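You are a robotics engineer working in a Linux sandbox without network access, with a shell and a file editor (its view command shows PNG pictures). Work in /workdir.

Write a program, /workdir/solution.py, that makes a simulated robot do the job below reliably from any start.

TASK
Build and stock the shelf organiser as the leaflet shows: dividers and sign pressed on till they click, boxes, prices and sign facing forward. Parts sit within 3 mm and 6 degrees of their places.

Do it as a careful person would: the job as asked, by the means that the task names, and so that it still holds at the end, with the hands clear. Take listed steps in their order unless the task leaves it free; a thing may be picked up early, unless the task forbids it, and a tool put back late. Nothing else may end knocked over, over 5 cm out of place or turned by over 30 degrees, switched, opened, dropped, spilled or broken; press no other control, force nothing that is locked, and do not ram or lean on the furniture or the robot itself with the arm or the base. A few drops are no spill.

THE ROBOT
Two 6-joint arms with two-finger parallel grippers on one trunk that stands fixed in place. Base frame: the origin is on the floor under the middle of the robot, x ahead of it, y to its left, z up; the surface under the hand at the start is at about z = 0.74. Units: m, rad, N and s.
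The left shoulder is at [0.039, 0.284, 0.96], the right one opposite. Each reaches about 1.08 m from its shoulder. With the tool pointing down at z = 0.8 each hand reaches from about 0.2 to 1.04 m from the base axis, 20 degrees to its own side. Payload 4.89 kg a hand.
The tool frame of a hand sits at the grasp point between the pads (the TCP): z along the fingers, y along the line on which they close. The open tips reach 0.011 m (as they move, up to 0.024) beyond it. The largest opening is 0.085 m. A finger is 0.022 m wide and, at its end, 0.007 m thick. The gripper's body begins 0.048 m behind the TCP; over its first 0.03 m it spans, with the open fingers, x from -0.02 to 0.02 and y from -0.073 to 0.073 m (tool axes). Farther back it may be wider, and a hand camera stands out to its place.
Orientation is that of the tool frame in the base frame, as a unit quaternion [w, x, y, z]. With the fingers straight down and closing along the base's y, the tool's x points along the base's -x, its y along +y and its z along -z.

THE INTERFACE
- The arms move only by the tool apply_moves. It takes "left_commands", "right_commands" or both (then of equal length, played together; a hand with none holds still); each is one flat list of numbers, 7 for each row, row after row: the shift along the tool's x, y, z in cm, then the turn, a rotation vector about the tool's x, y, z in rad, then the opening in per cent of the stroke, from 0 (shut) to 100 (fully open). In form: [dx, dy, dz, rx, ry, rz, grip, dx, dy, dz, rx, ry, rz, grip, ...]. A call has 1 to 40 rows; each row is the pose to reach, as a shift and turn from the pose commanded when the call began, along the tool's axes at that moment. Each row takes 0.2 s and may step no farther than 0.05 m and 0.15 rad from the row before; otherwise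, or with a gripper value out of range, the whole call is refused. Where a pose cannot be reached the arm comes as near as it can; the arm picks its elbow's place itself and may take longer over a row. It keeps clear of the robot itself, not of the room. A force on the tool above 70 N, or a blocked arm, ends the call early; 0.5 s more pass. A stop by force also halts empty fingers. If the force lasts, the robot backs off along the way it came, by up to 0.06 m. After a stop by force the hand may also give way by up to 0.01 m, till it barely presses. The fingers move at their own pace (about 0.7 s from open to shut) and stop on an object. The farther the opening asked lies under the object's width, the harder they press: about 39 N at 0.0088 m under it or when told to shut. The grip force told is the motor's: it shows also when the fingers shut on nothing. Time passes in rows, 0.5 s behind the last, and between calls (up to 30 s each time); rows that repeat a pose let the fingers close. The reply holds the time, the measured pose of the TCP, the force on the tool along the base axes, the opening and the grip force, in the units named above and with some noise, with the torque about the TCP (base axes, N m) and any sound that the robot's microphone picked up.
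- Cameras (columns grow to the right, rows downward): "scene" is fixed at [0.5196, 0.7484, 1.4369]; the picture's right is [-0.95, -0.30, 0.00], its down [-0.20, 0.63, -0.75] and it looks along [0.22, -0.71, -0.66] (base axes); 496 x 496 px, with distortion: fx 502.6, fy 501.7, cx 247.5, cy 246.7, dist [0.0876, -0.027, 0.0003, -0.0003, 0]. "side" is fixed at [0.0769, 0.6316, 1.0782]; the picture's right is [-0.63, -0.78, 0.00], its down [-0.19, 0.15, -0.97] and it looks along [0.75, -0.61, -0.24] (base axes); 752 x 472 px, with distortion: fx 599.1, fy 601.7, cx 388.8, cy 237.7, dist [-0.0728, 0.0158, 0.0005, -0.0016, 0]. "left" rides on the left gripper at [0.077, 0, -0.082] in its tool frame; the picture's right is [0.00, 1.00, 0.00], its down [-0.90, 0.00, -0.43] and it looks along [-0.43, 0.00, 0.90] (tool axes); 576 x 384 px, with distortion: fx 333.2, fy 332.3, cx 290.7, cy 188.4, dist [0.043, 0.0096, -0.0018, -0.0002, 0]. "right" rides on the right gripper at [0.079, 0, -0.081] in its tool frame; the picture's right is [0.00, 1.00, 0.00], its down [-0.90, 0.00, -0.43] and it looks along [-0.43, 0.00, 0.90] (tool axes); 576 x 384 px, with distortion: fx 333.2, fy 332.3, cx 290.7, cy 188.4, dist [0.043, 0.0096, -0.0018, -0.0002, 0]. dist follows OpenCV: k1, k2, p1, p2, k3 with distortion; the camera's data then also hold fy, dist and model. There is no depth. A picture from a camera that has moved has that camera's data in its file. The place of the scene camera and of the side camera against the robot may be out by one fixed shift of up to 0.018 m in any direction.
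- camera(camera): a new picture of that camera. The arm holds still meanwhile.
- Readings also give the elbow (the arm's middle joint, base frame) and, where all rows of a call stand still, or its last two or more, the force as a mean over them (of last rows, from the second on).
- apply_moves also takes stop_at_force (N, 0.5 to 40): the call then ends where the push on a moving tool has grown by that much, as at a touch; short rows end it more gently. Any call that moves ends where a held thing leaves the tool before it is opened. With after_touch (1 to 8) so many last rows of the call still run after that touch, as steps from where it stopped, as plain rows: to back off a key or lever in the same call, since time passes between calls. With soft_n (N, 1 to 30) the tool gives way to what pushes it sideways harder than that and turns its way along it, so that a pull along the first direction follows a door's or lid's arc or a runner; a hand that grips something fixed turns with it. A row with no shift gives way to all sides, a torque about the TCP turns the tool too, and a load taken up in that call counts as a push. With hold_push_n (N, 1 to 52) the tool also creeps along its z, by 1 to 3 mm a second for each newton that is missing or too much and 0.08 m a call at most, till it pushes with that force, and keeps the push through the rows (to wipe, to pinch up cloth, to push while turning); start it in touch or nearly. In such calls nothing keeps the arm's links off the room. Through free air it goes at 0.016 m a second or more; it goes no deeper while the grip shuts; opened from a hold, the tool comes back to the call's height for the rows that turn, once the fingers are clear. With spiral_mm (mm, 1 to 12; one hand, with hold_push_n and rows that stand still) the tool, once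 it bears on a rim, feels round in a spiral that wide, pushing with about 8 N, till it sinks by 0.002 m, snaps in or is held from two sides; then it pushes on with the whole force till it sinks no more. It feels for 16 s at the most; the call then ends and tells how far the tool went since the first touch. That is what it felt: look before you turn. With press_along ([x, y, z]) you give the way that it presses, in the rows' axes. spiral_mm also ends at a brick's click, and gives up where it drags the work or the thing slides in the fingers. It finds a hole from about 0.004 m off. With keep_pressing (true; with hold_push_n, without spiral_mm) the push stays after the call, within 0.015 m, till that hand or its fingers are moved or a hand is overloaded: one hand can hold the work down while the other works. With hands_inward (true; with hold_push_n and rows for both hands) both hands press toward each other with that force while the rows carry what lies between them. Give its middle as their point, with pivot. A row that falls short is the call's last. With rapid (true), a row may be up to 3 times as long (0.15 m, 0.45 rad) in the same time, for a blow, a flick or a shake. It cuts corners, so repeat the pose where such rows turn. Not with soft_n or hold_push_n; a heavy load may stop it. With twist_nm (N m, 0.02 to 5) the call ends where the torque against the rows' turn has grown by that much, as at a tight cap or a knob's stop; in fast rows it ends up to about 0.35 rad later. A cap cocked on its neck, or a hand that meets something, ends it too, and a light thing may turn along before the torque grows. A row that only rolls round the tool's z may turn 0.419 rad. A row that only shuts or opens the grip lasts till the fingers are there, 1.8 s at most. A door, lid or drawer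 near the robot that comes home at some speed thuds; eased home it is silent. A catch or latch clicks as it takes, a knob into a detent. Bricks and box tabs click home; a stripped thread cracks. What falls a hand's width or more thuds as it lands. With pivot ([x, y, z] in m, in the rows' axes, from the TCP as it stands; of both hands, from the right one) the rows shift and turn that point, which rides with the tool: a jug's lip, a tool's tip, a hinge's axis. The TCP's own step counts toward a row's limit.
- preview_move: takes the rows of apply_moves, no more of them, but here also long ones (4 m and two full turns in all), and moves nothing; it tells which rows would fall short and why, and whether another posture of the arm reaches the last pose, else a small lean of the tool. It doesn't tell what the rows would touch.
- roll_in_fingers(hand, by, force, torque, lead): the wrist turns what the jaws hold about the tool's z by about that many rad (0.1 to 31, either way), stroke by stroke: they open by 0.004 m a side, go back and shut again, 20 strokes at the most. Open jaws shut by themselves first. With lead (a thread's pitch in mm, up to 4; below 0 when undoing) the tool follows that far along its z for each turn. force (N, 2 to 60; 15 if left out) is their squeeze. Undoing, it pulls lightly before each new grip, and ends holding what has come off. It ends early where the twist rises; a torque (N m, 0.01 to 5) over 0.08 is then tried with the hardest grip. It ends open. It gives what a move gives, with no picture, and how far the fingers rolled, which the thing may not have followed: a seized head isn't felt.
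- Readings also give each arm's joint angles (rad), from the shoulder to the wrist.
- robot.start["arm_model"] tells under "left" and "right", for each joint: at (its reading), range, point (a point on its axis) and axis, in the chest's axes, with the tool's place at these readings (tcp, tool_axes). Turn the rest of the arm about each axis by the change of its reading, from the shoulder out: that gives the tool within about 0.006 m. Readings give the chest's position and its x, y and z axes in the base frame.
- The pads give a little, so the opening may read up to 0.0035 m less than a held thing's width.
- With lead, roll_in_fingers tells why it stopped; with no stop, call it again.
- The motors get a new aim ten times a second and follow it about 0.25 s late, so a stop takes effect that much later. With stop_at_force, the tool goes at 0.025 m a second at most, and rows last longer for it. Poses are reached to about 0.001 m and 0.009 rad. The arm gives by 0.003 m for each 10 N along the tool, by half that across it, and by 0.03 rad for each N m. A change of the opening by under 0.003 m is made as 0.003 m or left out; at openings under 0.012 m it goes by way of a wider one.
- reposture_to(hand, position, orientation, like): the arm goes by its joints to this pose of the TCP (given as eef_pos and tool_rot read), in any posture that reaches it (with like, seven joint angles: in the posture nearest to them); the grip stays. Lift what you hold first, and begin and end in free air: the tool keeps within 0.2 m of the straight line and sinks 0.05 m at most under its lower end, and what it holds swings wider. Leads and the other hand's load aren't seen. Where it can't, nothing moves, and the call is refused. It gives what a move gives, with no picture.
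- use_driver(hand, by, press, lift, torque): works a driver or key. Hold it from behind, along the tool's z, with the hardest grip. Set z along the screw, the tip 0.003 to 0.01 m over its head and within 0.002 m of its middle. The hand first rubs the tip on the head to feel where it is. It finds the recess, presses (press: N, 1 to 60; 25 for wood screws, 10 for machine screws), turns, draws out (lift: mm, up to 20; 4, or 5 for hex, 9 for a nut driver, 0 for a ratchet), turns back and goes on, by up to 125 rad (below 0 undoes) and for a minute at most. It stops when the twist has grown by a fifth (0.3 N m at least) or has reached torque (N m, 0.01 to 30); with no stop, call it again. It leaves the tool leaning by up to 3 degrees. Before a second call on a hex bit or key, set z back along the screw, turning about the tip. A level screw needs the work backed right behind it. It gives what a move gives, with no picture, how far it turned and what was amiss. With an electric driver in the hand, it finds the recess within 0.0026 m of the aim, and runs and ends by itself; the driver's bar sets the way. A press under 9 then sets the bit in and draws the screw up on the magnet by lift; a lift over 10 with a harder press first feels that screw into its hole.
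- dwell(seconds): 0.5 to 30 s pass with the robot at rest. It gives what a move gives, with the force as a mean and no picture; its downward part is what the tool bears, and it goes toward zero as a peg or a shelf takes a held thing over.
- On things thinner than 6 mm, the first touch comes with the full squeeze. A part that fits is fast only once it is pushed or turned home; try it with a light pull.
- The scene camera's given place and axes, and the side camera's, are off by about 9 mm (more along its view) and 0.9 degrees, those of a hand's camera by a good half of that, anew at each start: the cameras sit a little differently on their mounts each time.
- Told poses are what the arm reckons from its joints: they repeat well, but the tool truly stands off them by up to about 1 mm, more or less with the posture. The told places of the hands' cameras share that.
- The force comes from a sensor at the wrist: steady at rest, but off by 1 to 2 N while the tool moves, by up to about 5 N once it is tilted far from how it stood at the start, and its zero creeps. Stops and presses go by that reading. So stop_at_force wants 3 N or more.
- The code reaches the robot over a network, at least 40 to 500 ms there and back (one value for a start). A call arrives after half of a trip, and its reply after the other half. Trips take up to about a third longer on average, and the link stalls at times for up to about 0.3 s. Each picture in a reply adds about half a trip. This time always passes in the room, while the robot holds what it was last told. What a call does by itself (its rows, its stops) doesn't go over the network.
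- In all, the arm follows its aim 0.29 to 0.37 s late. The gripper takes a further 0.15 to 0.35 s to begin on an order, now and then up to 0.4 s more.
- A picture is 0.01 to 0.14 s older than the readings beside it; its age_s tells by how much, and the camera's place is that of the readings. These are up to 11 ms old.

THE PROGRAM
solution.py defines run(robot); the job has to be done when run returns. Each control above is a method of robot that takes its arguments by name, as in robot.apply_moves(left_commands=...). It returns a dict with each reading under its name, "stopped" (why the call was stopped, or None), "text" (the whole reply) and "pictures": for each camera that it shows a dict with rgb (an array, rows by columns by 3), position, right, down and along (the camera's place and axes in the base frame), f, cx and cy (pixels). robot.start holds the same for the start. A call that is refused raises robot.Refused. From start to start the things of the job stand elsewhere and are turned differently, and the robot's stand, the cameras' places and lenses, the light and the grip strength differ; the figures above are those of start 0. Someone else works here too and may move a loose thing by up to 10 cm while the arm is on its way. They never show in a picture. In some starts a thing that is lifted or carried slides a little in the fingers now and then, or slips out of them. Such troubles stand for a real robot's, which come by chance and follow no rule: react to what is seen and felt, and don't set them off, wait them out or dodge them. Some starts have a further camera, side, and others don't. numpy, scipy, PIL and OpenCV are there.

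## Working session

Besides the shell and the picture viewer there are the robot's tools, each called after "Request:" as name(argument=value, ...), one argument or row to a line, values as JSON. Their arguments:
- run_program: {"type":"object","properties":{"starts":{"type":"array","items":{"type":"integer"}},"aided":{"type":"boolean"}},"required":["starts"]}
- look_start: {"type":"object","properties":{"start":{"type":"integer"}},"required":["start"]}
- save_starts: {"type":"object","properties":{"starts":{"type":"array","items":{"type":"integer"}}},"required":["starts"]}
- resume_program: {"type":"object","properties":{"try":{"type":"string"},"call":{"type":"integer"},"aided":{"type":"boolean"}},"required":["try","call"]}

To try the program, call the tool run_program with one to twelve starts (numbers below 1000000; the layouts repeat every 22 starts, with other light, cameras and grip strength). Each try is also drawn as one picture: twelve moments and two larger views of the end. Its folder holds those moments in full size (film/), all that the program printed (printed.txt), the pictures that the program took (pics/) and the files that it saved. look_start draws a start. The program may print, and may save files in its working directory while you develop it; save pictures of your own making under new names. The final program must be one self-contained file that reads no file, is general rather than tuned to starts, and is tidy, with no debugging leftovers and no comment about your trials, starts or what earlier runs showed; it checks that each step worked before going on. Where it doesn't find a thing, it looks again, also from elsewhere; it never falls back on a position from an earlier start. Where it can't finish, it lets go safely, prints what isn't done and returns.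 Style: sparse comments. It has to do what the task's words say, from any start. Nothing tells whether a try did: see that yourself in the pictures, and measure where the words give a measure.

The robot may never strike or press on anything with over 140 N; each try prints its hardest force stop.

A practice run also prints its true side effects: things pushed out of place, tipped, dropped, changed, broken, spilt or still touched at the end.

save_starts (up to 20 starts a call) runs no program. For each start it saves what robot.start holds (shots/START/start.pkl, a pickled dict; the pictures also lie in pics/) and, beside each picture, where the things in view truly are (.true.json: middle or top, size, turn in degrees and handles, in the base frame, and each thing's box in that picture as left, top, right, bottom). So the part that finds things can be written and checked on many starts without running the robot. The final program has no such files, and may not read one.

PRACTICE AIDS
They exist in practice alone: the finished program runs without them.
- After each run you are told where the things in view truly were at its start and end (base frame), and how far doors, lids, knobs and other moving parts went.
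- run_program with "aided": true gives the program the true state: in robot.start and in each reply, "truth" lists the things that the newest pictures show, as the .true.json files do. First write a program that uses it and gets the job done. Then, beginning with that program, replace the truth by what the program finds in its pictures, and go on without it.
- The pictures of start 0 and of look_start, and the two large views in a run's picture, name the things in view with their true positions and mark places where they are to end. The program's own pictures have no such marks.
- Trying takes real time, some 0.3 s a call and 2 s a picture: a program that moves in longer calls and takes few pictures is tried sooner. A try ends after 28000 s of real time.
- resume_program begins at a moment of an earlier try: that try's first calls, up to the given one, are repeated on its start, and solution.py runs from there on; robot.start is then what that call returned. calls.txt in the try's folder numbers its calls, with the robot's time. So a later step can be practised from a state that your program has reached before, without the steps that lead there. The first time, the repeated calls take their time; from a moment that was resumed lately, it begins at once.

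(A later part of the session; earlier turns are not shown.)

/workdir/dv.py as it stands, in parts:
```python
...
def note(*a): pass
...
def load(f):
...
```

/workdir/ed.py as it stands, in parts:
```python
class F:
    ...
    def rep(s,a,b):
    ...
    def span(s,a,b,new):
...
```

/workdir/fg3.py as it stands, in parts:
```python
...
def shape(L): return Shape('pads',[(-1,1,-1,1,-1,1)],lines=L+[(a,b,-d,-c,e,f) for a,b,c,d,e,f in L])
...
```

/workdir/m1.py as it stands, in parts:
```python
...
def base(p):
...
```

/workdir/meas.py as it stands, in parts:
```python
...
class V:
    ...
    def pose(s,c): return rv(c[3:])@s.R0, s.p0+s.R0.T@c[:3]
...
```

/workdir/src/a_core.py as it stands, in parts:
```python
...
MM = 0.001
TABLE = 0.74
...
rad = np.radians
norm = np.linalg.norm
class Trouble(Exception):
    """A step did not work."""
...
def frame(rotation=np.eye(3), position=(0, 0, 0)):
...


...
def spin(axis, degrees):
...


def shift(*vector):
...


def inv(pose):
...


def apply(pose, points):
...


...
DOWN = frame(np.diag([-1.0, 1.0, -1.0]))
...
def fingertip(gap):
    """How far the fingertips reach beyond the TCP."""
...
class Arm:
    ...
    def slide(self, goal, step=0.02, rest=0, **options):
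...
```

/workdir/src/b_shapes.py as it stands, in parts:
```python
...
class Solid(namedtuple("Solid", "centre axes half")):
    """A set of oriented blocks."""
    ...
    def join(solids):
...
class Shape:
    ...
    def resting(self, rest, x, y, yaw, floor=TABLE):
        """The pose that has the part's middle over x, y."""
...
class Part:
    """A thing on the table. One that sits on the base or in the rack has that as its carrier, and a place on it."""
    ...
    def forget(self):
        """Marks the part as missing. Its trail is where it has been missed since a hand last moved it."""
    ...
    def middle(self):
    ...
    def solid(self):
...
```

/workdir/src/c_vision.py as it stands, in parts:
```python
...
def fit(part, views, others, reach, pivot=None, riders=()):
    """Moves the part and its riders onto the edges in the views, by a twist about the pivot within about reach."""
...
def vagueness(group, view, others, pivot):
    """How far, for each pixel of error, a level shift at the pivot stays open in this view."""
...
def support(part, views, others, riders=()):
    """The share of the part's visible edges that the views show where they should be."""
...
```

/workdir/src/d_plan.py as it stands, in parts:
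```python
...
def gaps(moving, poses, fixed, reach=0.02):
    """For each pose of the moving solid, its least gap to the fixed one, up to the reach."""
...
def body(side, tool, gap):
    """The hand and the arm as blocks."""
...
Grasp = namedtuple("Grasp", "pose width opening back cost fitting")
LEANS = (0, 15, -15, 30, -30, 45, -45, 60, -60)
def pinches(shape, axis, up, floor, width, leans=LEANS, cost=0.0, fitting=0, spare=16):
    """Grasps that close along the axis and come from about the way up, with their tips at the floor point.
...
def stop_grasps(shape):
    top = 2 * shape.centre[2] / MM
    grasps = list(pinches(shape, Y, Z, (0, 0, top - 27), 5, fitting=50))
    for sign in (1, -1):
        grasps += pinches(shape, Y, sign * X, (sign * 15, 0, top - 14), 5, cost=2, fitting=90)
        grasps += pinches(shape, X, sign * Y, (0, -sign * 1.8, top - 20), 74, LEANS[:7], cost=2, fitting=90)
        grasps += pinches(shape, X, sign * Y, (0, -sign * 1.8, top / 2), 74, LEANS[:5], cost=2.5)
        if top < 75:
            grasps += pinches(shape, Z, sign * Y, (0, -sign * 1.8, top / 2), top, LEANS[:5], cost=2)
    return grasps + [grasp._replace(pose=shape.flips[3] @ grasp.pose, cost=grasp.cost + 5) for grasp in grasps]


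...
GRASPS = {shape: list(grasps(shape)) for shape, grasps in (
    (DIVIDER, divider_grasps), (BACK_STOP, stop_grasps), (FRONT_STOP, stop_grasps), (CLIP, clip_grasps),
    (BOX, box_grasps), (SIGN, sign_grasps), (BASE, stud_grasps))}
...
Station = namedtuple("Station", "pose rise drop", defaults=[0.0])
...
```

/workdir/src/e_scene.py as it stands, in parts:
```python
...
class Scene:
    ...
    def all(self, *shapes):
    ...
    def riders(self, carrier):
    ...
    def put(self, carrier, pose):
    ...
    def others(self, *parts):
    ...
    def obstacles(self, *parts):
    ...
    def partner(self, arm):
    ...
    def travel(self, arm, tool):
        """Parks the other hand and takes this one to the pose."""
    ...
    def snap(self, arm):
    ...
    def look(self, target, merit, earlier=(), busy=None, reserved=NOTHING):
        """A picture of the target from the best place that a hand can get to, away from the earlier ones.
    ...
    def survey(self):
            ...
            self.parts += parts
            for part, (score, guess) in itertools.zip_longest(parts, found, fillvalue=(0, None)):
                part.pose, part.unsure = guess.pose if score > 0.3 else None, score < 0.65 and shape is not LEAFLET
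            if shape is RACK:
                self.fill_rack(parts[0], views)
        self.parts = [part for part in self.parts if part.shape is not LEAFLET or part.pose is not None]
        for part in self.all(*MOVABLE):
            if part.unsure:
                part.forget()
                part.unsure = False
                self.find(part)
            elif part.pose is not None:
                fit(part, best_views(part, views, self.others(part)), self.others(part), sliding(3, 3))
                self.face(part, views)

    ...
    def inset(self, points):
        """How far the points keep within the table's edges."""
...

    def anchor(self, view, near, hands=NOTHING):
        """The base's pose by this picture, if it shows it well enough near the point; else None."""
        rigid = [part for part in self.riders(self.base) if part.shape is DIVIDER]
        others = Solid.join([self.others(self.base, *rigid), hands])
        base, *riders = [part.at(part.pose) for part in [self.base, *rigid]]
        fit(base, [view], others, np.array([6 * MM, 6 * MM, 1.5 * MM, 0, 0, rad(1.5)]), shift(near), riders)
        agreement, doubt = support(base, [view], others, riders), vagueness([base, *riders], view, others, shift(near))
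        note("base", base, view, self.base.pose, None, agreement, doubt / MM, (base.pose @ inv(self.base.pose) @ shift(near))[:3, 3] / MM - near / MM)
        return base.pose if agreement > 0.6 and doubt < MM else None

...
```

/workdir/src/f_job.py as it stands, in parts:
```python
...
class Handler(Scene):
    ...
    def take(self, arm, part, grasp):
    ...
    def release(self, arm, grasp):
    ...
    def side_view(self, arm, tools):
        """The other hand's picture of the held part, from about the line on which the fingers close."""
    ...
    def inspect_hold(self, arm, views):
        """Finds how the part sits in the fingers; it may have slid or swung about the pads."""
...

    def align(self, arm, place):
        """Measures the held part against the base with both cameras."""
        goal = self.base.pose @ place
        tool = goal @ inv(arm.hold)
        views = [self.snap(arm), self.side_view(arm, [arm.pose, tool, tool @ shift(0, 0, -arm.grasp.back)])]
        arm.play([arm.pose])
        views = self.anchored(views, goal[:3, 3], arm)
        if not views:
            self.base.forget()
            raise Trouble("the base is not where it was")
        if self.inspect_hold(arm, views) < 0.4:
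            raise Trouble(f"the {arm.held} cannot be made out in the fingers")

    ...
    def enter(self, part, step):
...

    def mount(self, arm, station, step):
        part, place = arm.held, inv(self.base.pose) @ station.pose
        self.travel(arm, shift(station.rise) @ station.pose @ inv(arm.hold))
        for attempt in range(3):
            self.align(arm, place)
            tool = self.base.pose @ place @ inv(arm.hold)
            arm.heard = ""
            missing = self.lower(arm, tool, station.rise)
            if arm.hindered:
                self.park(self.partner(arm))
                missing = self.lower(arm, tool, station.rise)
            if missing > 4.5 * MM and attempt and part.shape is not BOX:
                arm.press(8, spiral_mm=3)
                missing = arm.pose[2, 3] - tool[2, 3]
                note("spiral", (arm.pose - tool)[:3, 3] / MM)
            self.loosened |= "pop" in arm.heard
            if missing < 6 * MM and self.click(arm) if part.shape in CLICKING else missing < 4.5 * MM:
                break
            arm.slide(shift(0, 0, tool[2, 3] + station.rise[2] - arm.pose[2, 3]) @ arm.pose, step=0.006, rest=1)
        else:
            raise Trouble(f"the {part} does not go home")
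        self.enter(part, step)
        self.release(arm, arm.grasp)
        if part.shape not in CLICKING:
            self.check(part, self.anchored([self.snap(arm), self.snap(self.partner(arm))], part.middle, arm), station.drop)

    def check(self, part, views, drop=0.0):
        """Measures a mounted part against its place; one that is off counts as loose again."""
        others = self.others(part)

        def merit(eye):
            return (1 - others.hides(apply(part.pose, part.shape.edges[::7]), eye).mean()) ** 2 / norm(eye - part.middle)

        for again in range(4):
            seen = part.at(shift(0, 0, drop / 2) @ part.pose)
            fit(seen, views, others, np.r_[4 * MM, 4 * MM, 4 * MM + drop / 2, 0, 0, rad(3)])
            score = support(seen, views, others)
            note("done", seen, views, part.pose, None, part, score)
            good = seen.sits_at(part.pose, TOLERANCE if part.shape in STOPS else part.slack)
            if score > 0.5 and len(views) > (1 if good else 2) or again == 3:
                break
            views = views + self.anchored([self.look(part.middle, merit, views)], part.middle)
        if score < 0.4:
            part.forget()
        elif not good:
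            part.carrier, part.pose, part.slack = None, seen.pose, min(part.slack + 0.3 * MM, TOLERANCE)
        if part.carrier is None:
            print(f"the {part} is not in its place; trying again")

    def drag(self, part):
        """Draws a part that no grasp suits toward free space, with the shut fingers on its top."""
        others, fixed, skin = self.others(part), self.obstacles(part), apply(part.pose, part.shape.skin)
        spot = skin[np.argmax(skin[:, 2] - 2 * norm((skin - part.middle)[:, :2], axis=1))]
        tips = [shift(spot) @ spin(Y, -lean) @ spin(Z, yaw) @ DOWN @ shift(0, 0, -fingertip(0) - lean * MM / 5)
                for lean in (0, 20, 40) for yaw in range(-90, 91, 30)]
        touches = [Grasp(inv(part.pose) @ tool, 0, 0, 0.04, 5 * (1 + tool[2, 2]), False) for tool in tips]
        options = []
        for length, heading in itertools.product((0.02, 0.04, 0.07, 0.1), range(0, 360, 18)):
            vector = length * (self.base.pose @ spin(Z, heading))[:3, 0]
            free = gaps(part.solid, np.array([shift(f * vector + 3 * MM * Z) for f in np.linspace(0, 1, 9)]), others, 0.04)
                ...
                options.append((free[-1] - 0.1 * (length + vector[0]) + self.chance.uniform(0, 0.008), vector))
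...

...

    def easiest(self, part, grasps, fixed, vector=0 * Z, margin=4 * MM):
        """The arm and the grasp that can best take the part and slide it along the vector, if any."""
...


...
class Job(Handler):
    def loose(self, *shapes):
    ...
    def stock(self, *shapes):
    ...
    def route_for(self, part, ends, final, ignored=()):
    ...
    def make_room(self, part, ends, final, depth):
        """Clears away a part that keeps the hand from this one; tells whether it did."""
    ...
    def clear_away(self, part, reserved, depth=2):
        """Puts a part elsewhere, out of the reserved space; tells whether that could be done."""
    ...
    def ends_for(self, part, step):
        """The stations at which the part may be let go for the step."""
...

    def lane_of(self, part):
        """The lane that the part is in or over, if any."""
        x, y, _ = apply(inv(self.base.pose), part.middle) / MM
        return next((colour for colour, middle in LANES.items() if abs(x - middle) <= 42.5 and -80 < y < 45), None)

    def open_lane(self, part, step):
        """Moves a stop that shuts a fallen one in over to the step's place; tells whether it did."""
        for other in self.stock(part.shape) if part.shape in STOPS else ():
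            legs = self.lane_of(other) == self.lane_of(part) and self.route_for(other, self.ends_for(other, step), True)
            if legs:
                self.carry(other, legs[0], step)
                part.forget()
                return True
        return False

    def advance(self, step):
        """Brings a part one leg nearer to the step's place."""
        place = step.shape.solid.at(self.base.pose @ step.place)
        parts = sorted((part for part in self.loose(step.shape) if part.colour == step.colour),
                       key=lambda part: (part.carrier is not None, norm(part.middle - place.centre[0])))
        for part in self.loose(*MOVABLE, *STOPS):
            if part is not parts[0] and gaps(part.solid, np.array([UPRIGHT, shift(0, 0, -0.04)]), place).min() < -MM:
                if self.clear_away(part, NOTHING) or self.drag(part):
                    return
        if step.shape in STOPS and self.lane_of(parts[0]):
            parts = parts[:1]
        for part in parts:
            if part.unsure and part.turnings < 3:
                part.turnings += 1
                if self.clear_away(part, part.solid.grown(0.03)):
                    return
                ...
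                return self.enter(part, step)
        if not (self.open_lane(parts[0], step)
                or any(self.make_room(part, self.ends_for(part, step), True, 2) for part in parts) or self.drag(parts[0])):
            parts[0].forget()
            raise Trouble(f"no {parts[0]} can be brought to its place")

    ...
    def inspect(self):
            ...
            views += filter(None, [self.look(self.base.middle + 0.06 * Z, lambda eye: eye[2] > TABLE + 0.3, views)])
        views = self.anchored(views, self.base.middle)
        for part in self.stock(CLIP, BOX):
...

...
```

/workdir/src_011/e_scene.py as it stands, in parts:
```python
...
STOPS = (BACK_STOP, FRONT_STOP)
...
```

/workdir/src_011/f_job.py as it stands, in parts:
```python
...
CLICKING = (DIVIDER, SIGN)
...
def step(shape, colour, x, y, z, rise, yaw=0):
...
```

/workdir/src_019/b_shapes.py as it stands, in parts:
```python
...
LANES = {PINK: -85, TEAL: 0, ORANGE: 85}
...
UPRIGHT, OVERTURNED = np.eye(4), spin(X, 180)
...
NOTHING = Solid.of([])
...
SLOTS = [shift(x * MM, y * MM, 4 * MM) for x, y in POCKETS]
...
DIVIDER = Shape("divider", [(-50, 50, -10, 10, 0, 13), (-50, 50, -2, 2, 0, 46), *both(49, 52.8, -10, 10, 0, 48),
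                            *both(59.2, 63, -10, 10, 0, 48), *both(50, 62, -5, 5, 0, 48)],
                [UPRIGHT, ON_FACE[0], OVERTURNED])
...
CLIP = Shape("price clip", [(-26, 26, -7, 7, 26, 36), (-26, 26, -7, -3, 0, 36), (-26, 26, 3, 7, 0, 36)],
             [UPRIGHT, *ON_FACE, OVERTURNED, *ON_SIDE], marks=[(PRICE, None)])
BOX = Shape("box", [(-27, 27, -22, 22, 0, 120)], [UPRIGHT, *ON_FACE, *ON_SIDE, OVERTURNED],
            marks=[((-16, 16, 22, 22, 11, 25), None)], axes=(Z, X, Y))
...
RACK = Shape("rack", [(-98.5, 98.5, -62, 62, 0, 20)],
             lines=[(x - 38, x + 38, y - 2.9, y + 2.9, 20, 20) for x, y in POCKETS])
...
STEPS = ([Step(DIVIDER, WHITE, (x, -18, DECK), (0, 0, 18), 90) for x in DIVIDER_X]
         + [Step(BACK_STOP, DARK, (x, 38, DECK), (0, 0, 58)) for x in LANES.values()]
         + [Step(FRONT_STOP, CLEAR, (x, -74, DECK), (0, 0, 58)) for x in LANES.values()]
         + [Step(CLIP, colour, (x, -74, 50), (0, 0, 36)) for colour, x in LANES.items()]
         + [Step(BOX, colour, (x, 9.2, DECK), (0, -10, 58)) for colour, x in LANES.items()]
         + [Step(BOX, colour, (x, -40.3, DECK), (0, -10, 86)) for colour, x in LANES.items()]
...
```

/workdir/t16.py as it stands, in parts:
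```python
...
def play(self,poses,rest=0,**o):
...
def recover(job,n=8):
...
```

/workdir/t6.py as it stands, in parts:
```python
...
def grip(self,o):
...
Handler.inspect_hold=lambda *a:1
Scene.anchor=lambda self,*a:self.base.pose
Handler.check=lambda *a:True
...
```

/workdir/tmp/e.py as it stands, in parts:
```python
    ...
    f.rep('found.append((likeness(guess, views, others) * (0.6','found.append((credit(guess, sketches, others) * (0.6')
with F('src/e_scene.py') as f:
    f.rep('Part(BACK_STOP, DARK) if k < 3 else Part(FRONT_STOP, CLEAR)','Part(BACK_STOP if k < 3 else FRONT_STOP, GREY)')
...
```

```bash
cd /workdir; cat > e_.py <<'EOF'
from ed import *
with F('src/d_plan.py') as f:
    f.rep('''        grasps += pinches(shape, X, sign * Y, (0, -sign * 1.8, top - 20), 74, LEANS[:7], cost=2, fitting=90)
        grasps += pinches(shape, X, sign * Y, (0, -sign * 1.8, top / 2), 74, LEANS[:5], cost=2.5)
        if top < 75:
            grasps += pinches(shape, Z, sign * Y, (0, -sign * 1.8, top / 2), top, LEANS[:5], cost=2)
    return grasps + [grasp._replace(pose=shape.flips[3] @ grasp.pose, cost=grasp.cost + 5) for grasp in grasps]
''','''        for depth, cost in ((6, 2), (1.8, 3)):
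            grasps += pinches(shape, X, sign * Y, (0, -sign * depth, top - 20), 74, LEANS[:7], cost, fitting=90)
            central += pinches(shape, X, sign * Y, (0, -sign * depth, top / 2), 74, LEANS[:3], cost + 0.5)
            if top < 75:
                central += pinches(shape, Z, sign * Y, (0, -sign * depth, top / 2), top, LEANS[:5], cost)
    return grasps + central + [grasp._replace(pose=shape.flips[3] @ grasp.pose, cost=grasp.cost + 5) for grasp in grasps]
''')
    f.rep('''    grasps = list(pinches(shape, Y, Z, (0, 0, top - 27), 5, fitting=50))''','''    grasps, central = list(pinches(shape, Y, Z, (0, 0, top - 27), 5, fitting=50)), []''')
EOF
python3 e_.py; cat > t25.py <<'EOF'
"""random drops in lanes: t25.py run step shape n"""
from t16 import *
def at_state(run,n):
    st=pickle.load(open(f'runs/{run}/state{n}.pkl','rb')); job=Job(types.SimpleNamespace(start=None,Refused=KeyError))
    job.parts=[Part(SH[n],GREY if "stop" in n else c,p) for n,c,p,_ in st['parts']]
    for p,(_,_,_,place),(c,last,at,unsure) in zip(job.parts,st['parts'],st['more']):
        p.carrier=None if c is None else job.parts[c]; p.place=next((s.place for s in STEPS if place is not None and np.allclose(s.place,place)),place)
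    job.base=job.parts[0]; job.table=Solid(*st['table']); job.prepared=True; return job
if __name__=='__main__':
  rng=np.random.default_rng(1); n=int(sys.argv[2]); step=STEPS[n]; res=[]
  for _ in range(int(sys.argv[3])):
    job=at_state(sys.argv[1],n); part=next(p for p in job.loose(step.shape) if p.colour==step.colour); part.carrier=None; o=job.others(part)
    while True:
        r=rng.integers(len(step.shape.rests)); x,y,yaw=rng.uniform(-.12,.12),rng.uniform(-.07,.035),rng.uniform(0,6.28)
        if step.shape is BOX: yaw=rng.integers(4)*np.pi/2+rng.normal()*.1
        part.pose=job.base.pose@shift(0,0,-TABLE+.012)@step.shape.resting(step.shape.rests[r],x,y,yaw)
        if gaps(part.solid,UPRIGHT[None],o)[0]>0: break
    t0=time.time(); ok=recover(job,6); P(r,round(x*1e3),round(y*1e3),round(np.degrees(yaw))%180,ok,round(time.time()-t0),' '.join(l for l in LOG if l!='find')[:110])
EOF
export OMP_NUM_THREADS=1 OPENBLAS_NUM_THREADS=1; timeout 550 python3 t25.py 019_start23 11 16
```

```text
1 -71 -42 90 None 5 no teal price clip can be brought to its place
3 3 9 53 None 50 drag[-10. -39.] drag[-8. 19.] drag[15. 13.] drag[ -5. -19.] drag[  1. -20.] drag[ 5. 19.]
4 73 -50 29 None 4 no teal price clip can be brought to its place
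1 81 -40 77 None 6 no teal price clip can be brought to its place
2 88 -4 112 None 24 drag[-11. -17.] drag[ 5. 19.] drag[  1. -20.] drag[ 5. 19.] drag[ -5. -19.] drag[ 5. 19.]
0 -71 -40 113 None 4 no teal price clip can be brought to its place
3 -3 -48 48 None 9 no teal price clip can be brought to its place
5 6 -54 167 None 4 no teal price clip can be brought to its place
3 87 7 37 None 39 drag[-11. -17.] drag[11. 17.] drag[-11. -17.] drag[11. 17.] drag[-10. -39.] drag[ 5. 19.]
5 -98 -7 94 None 17 drag[-11. -17.] drag[11. 17.] drag[-1. 20.] drag[  1. -20.] drag[-11. -17.] drag[ 13. -15.]
0 -88 -29 122 True 3 drag[ 5. 19.] pr:r15
5 -98 -4 42 None 16 drag[ 13. -15.] drag[  1. -20.] drag[-17.  11.] drag[11. 17.] drag[  1. -20.] drag[-8. 19.]
4 -77 -4 71 None 16 drag[-19.  -8.] drag[-11. -17.] drag[19.  8.] drag[-13.  15.] drag[ 5. 19.] drag[  8. -19.]
5 -1 -15 172 None 19 drag[  1. -20.] drag[-19.  -8.] drag[11. 17.] drag[ 5. 19.] drag[  1. -20.] drag[  1. -20.]
5 99 -16 109 None 20 drag[-15. -13.] drag[-17.  11.] drag[11. 17.] drag[ -5. -19.] drag[  8. -19.] drag[-13.  15.]
5 -15 -4 137 None 17 drag[ 13. -15.] drag[ 5. 19.] drag[ -5. -19.] drag[  1. -20.] drag[-8. 19.] drag[ -5. -19.]
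```

```bash
cd /workdir; cat > e_.py <<'EOF'
from ed import *
with F('src/e_scene.py') as f:
    f.span('    def anchor(self',None,'''    def anchor(self, carrier, view, near, hands):
        """The pose of the base or the rack by this picture, if it shows it well enough near the point; else None."""
        rigid = [part for part in self.riders(carrier) if part.shape is DIVIDER]
        others = Solid.join([self.others(carrier, *rigid), hands])
        seen, *riders = group = [part.at(part.pose) for part in [carrier, *rigid]]
        fit(seen, [view], others, np.array([6 * MM, 6 * MM, 1.5 * MM, 0, 0, rad(1.5)]), shift(near), riders)
        agreement, doubt = support(seen, [view], others, riders), vagueness(group, view, others, shift(near))
        note("base", seen, view, carrier.pose, None, agreement, doubt / MM, (seen.pose @ inv(carrier.pose) @ shift(near))[:3, 3] / MM - near / MM)
        return seen.pose if agreement > 0.6 and doubt < MM else None

    def anchored(self, carrier, views, near, arm=None):
        """The views that show the carrier, each set right by it; the arm's own view moves the carrier instead."""
        good = []
        for view in filter(None, views):
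            hands = NOTHING if arm in (None, view.arm) else body(arm.side, arm.pose, arm.gap)
            pose = self.anchor(carrier, view, near, hands)
            if pose is not None:
                if view.arm is arm:
                    self.put(carrier, pose)
                view.told = carrier.pose @ inv(pose) @ view.told
                good.append(view)
        return good
''')
with F('src/f_job.py') as f:
    f.span('    def align(self','        if self.inspect_hold(arm, views) < 0.4','''    def align(self, arm, carrier, place):
        """Measures the held part against its carrier with both cameras."""
        goal = carrier.pose @ place
        tool = goal @ inv(arm.hold)
        views = [self.snap(arm), self.side_view(arm, [arm.pose, tool, tool @ shift(0, 0, -arm.grasp.back)])]
        arm.play([arm.pose])
        views = self.anchored(carrier, views, goal[:3, 3], arm)
        if not views:
            carrier.forget()
            raise Trouble(f"the {carrier} is not where it was")
''')
    f.rep('''    def mount(self, arm, station, step):
        part, place = arm.held, inv(self.base.pose) @ station.pose
''','''    def insert(self, arm, station, carrier):
        """Puts the held part into its seat on the base or in the rack, and lets go."""
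        part, place = arm.held, inv(carrier.pose) @ station.pose
''')
    f.rep('''            self.align(arm, place)
            tool = self.base.pose @ place @ inv(arm.hold)''','''            self.align(arm, carrier, place)
            tool = carrier.pose @ place @ inv(arm.hold)''')
    f.span('''        self.enter(part, step)
        self.release''','    def check(','''        part.carrier, part.place, part.pose = carrier, place, carrier.pose @ place
        self.release(arm, arm.grasp)

    def mount(self, arm, station, step):
        part = arm.held
        self.insert(arm, station, self.base)
        self.enter(part, step)
        if part.shape not in CLICKING:
            views = [self.snap(arm), self.snap(self.partner(arm))]
            self.check(part, self.anchored(self.base, views, part.middle, arm), station.drop)

''')
    f.rep('self.anchored([self.look(part.middle, merit, views)], part.middle)','self.anchored(self.base, [self.look(part.middle, merit, views)], part.middle)')
    f.rep('self.anchored(views, self.base.middle)','self.anchored(self.base, views, self.base.middle)')
    f.span('    def drag(self, part):','    def easiest(','''    def touches(self, part):
        """The ways to lay the shut fingers on top of the part, near its middle."""
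        skin, fixed = apply(part.pose, part.shape.skin), self.obstacles(part)
        spot = frame(self.base.pose[:3, :3], skin[np.argmax(skin[:, 2] - 2 * norm((skin - part.middle)[:, :2], axis=1))])
        leans = [(0, X)] + [(lean, axis) for lean in (20, -20, 40, -40) for axis in (X, Y)]
        tools = [spot @ spin(axis, lean) @ spin(Z, yaw) @ DOWN @ shift(0, 0, -fingertip(0) - abs(lean) * MM / 5)
                 for lean, axis in leans for yaw in range(0, 360, 45)]
        grasps = [Grasp(inv(part.pose) @ tool, 0, 0, 0.04, 5 * (1 + tool[2, 2]), False) for tool in tools]
        return [grasp for grasp in grasps if self.easiest(part, [grasp], fixed)]

    def free_ways(self, part):
        """The level shifts that the part has room for, those toward free space first."""
        others, options = self.others(part), []
        for length, heading in itertools.product((0.02, 0.04, 0.07, 0.1), range(0, 360, 18)):
            vector = length * (self.base.pose @ spin(Z, heading))[:3, 0]
            path = np.array([shift(f * vector + 3 * MM * Z) for f in np.linspace(0, 1, 9)])
            free = gaps(part.solid, path, others, 0.04)
            if free.min() > min(free[0], 0) - 2 * MM and self.inset(part.middle + vector) > min(self.inset(part.middle), 0.04):
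                options.append((free[-1] - 0.1 * (length + vector[0]) + self.chance.uniform(0, 0.008), vector))
        return [vector for _, vector in sorted(options, key=lambda option: -option[0])]

    def drag(self, part, vectors):
        """Draws the part along the first of the vectors that a hand can follow; tells whether there was one."""
        touches, fixed = self.touches(part), self.obstacles(part)
        for vector in vectors if touches else ():
            if choice := self.easiest(part, touches, fixed, vector):
                arm, tool = choice[0], part.pose @ choice[1].pose
                self.travel(arm, tool @ shift(0, 0, -0.04))
                arm.grip(0)
                arm.slide(shift(0, 0, 0.012) @ tool)
                part.forget()
                if arm.slide(shift(0, 0, -0.008) @ tool, step=0.003, rest=1, stop_at_force=3):
                    arm.slide(shift(vector) @ arm.pose, step=0.004, hold_push_n=5, press_along=arm.downward, stop_at_force=20)
                    part.trail = [shift(*(arm.pose - tool)[:2, 3], 0) @ part.trail[-1]]
                note("drag", vector / MM, (arm.pose - tool)[:3, 3] / MM)
                arm.slide(arm.pose @ shift(0, 0, -0.04))
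                return True
        return False

''')
    f.span('    def lane_of(self','    def advance(','''    def lane_of(self, part):
        """The lane that the part is in or over, if any."""
        x, y, _ = apply(inv(self.base.pose), part.middle) / MM
        return next((colour for colour, middle in LANES.items() if abs(x - middle) <= 42.5 and -80 < y < 45), None)

    def open_lane(self, part):
        """Puts a stop that shuts the part into its lane back into the rack; tells whether it did."""
        rack, = self.all(RACK)
        mounted = [other for other in self.stock(*STOPS, CLIP) if self.lane_of(other) == self.lane_of(part)]
        shapes = STOPS[:1] if any(other.shape is CLIP for other in mounted) else STOPS[::-1]
        for stop in (other for shape in shapes for other in mounted if other.shape is shape):
            seats = [rack.pose @ slot @ spin(Z, yaw) for slot in SLOTS for yaw in (0, 180)]
            free = gaps(stop.solid.at(inv(stop.pose)), np.array(seats), self.others(rack)) > 5 * MM
            if legs := self.route_for(stop, [Station(seat, 0.03 * Z) for seat in itertools.compress(seats, free)], False):
                arm = self.arms[legs[0].side]
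                note("leg", stop, legs)
                part.forget()
                self.take(arm, stop, legs[0].grasp)
                self.insert(arm, legs[0].station, rack)
                return True
        return False

    def dislodge(self, part):
        """Frees a part that no grasp suits, by drawing it along or by opening its lane; tells whether it tried."""
        vectors, fixed = self.free_ways(part), self.obstacles(part)
        helpful = (vector for vector in vectors
                   if self.easiest(part.at(shift(vector) @ part.pose), GRASPS[part.shape], fixed, margin=2 * MM))
        return self.drag(part, helpful) or self.open_lane(part) or self.drag(part, vectors)

''')
    f.rep('''        place = step.shape.solid.at(self.base.pose @ step.place)
''','''        place = Part(step.shape, step.colour, self.base.pose @ step.place)
''')
    f.rep('norm(part.middle - place.centre[0])))','norm(part.middle - place.middle)))')
    f.rep('''            if part is not parts[0] and gaps(part.solid, np.array([UPRIGHT, shift(0, 0, -0.04)]), place).min() < -MM:
                if self.clear_away(part, NOTHING) or self.drag(part):
                    return
''','''            in_the_way = (gaps(part.solid, np.array([UPRIGHT, shift(0, 0, -0.04)]), place.solid).min() < -MM
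                          or step.shape in STOPS and self.lane_of(part) == self.lane_of(place))
            if in_the_way and part is not parts[0] and (self.clear_away(part, NOTHING) or self.dislodge(part)):
                return
''')
    f.rep('''        if not (self.open_lane(parts[0], step)
                or any(self.make_room(part, self.ends_for(part, step), True, 2) for part in parts) or self.drag(parts[0])):
''','''        if not (any(self.make_room(part, self.ends_for(part, step), True, 2) for part in parts) or self.dislodge(parts[0])):
''')
    f.rep('stop.solid.at(inv(stop.pose))','stop.shape.solid')
    f.rep('''                part.forget()
                self.take(arm, stop, legs[0].grasp)
                self.insert(arm, legs[0].station, rack)
''','''                self.take(arm, stop, legs[0].grasp)
                self.insert(arm, legs[0].station, rack)
                part.forget()
''')
with F('t6.py') as f: f.rep("Scene.anchor=lambda self,*a:self.base.pose","Scene.anchor=lambda self,c,*a:c.pose")
with F('t16.py') as f: f.rep("n=8","n=10")
with F('t25.py') as f: f.rep("recover(job,6)","recover(job,9)")
EOF
python3 e_.py; export OMP_NUM_THREADS=1 OPENBLAS_NUM_THREADS=1; python3 t16.py "[('020_start29',124),('020_start32',206),('022_start32',12),('021_start29',160),('021_start29',166)]" > tmp/o1 & timeout 550 python3 t25.py 019_start23 11 16; wait; cat tmp/o1
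```

```text
020_start29 back stop True 4 ['drag[85. 52.]', 'find', 'ba:l45']
020_start32 back stop True 5 ['drag[-100.   -2.]', 'find', 'ba:l15']
022_start32 back stop True 14 ['ba:l15', 'find', 'ba:r15', 'ba:l60', 'ba:l15']
021_start29 front stop True 5 ['drag[18. -8.]', 'find', 'fr:l60']
021_start29 front stop True 35 ['fr:l0', 'find', 'drag[-100.    8.]', 'find', 'fr:r0', 'fr:l60', 'fr:l0']
```

```bash
cd /workdir && ls && wc -l src/*.py
```

```text
build.py
cal.py
cal2.py
cal3.py
cal4.py
cal5.py
col.py
crop.py
dv.py
e_.py
ed.py
ev.sh
fg.py
fg2.py
fg3.py
geo.py
lay.py
lg.py
lib0.py
m1.py
m2.py
m3.py
m4.py
meas.py
mont.py
pics
rp.py
runs
shots
showv.py
solution.py
src
src_011
src_013
src_016
src_019
st.py
start0
sv.py
t1.py
t10.py
t11.py
t12.py
t13.py
t14.py
t15.py
t16.py
t17.py
t18.py
t19.py
t2.py
t20.py
t21.py
t22.py
t23.py
t24.py
t25.py
t3.py
t4.py
t5.py
t6.py
t7.py
t8.py
t9.py
t_kin.py
tmp
topv.py
   237 src/a_core.py
   216 src/b_shapes.py
   549 src/c_vision.py
   271 src/d_plan.py
   330 src/e_scene.py
   535 src/f_job.py
   127 src/z_dev.py
  2265 total
```

```bash
cd /workdir && cat t25.py && cat build.py
```

```text
"""random drops in lanes: t25.py run step shape n"""
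from t16 import *
def at_state(run,n):
    st=pickle.load(open(f'runs/{run}/state{n}.pkl','rb')); job=Job(types.SimpleNamespace(start=None,Refused=KeyError))
    job.parts=[Part(SH[n],GREY if "stop" in n else c,p) for n,c,p,_ in st['parts']]
    for p,(_,_,_,place),(c,last,at,unsure) in zip(job.parts,st['parts'],st['more']):
        p.carrier=None if c is None else job.parts[c]; p.place=next((s.place for s in STEPS if place is not None and np.allclose(s.place,place)),place)
    job.base=job.parts[0]; job.table=Solid(*st['table']); job.prepared=True; return job
if __name__=='__main__':
  rng=np.random.default_rng(1); n=int(sys.argv[2]); step=STEPS[n]; res=[]
  for _ in range(int(sys.argv[3])):
    job=at_state(sys.argv[1],n); part=next(p for p in job.loose(step.shape) if p.colour==step.colour); part.carrier=None; o=job.others(part)
    while True:
        r=rng.integers(len(step.shape.rests)); x,y,yaw=rng.uniform(-.12,.12),rng.uniform(-.07,.035),rng.uniform(0,6.28)
        if step.shape is BOX: yaw=rng.integers(4)*np.pi/2+rng.normal()*.1
        part.pose=job.base.pose@shift(0,0,-TABLE+.012)@step.shape.resting(step.shape.rests[r],x,y,yaw)
        if gaps(part.solid,UPRIGHT[None],o)[0]>0: break
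    t0=time.time(); ok=recover(job,9); P(r,round(x*1e3),round(y*1e3),round(np.degrees(yaw))%180,ok,round(time.time()-t0),' '.join(l for l in LOG if l!='find')[:110])
"""python3 build.py [final] [stop=N] [resume=runs/X/stateN.pkl] [extra=file]"""
import sys,glob,base64,zlib,pickle,re
opt=dict(a.split('=') if '=' in a else (a,1) for a in sys.argv[1:])
s=''.join(open(f).read() for f in sorted(glob.glob('src/[a-y]_*.py')))
if 'final' in opt:
    s=re.sub(r'(?m)^ *note\(.*\n','',s)
else:
    s+=open('src/z_dev.py').read()
    if 'stop' in opt: s+=f"STOP_AT={opt['stop']}\n"
    if 'drops' in opt: s+=f"DROPS={opt['drops']}\n"
    if 'resume' in opt:
        sts=[]
        for item in opt['resume'].split(','):
            if ':' in item:
                run,k=item.split(':'); st=pickle.load(open(f'runs/{run}/views.pkl','rb'))[int(k)]['state']
                st=dict(st,prepared=True,calls=[int(l.split()[0]) for l in open(f'runs/{run}/calls.txt') if 'camera' in l][int(k)])
            else: st=pickle.load(open(item,'rb'))
            sts.append(st); print(item,'call',st['calls'])
        s+=f"RESUME={base64.b64encode(zlib.compress(pickle.dumps(sts)))!r}\n"
    if 'extra' in opt: s+=open(opt['extra']).read()
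compile(s,'solution.py','exec'); open('solution.py','w').write(s)
```

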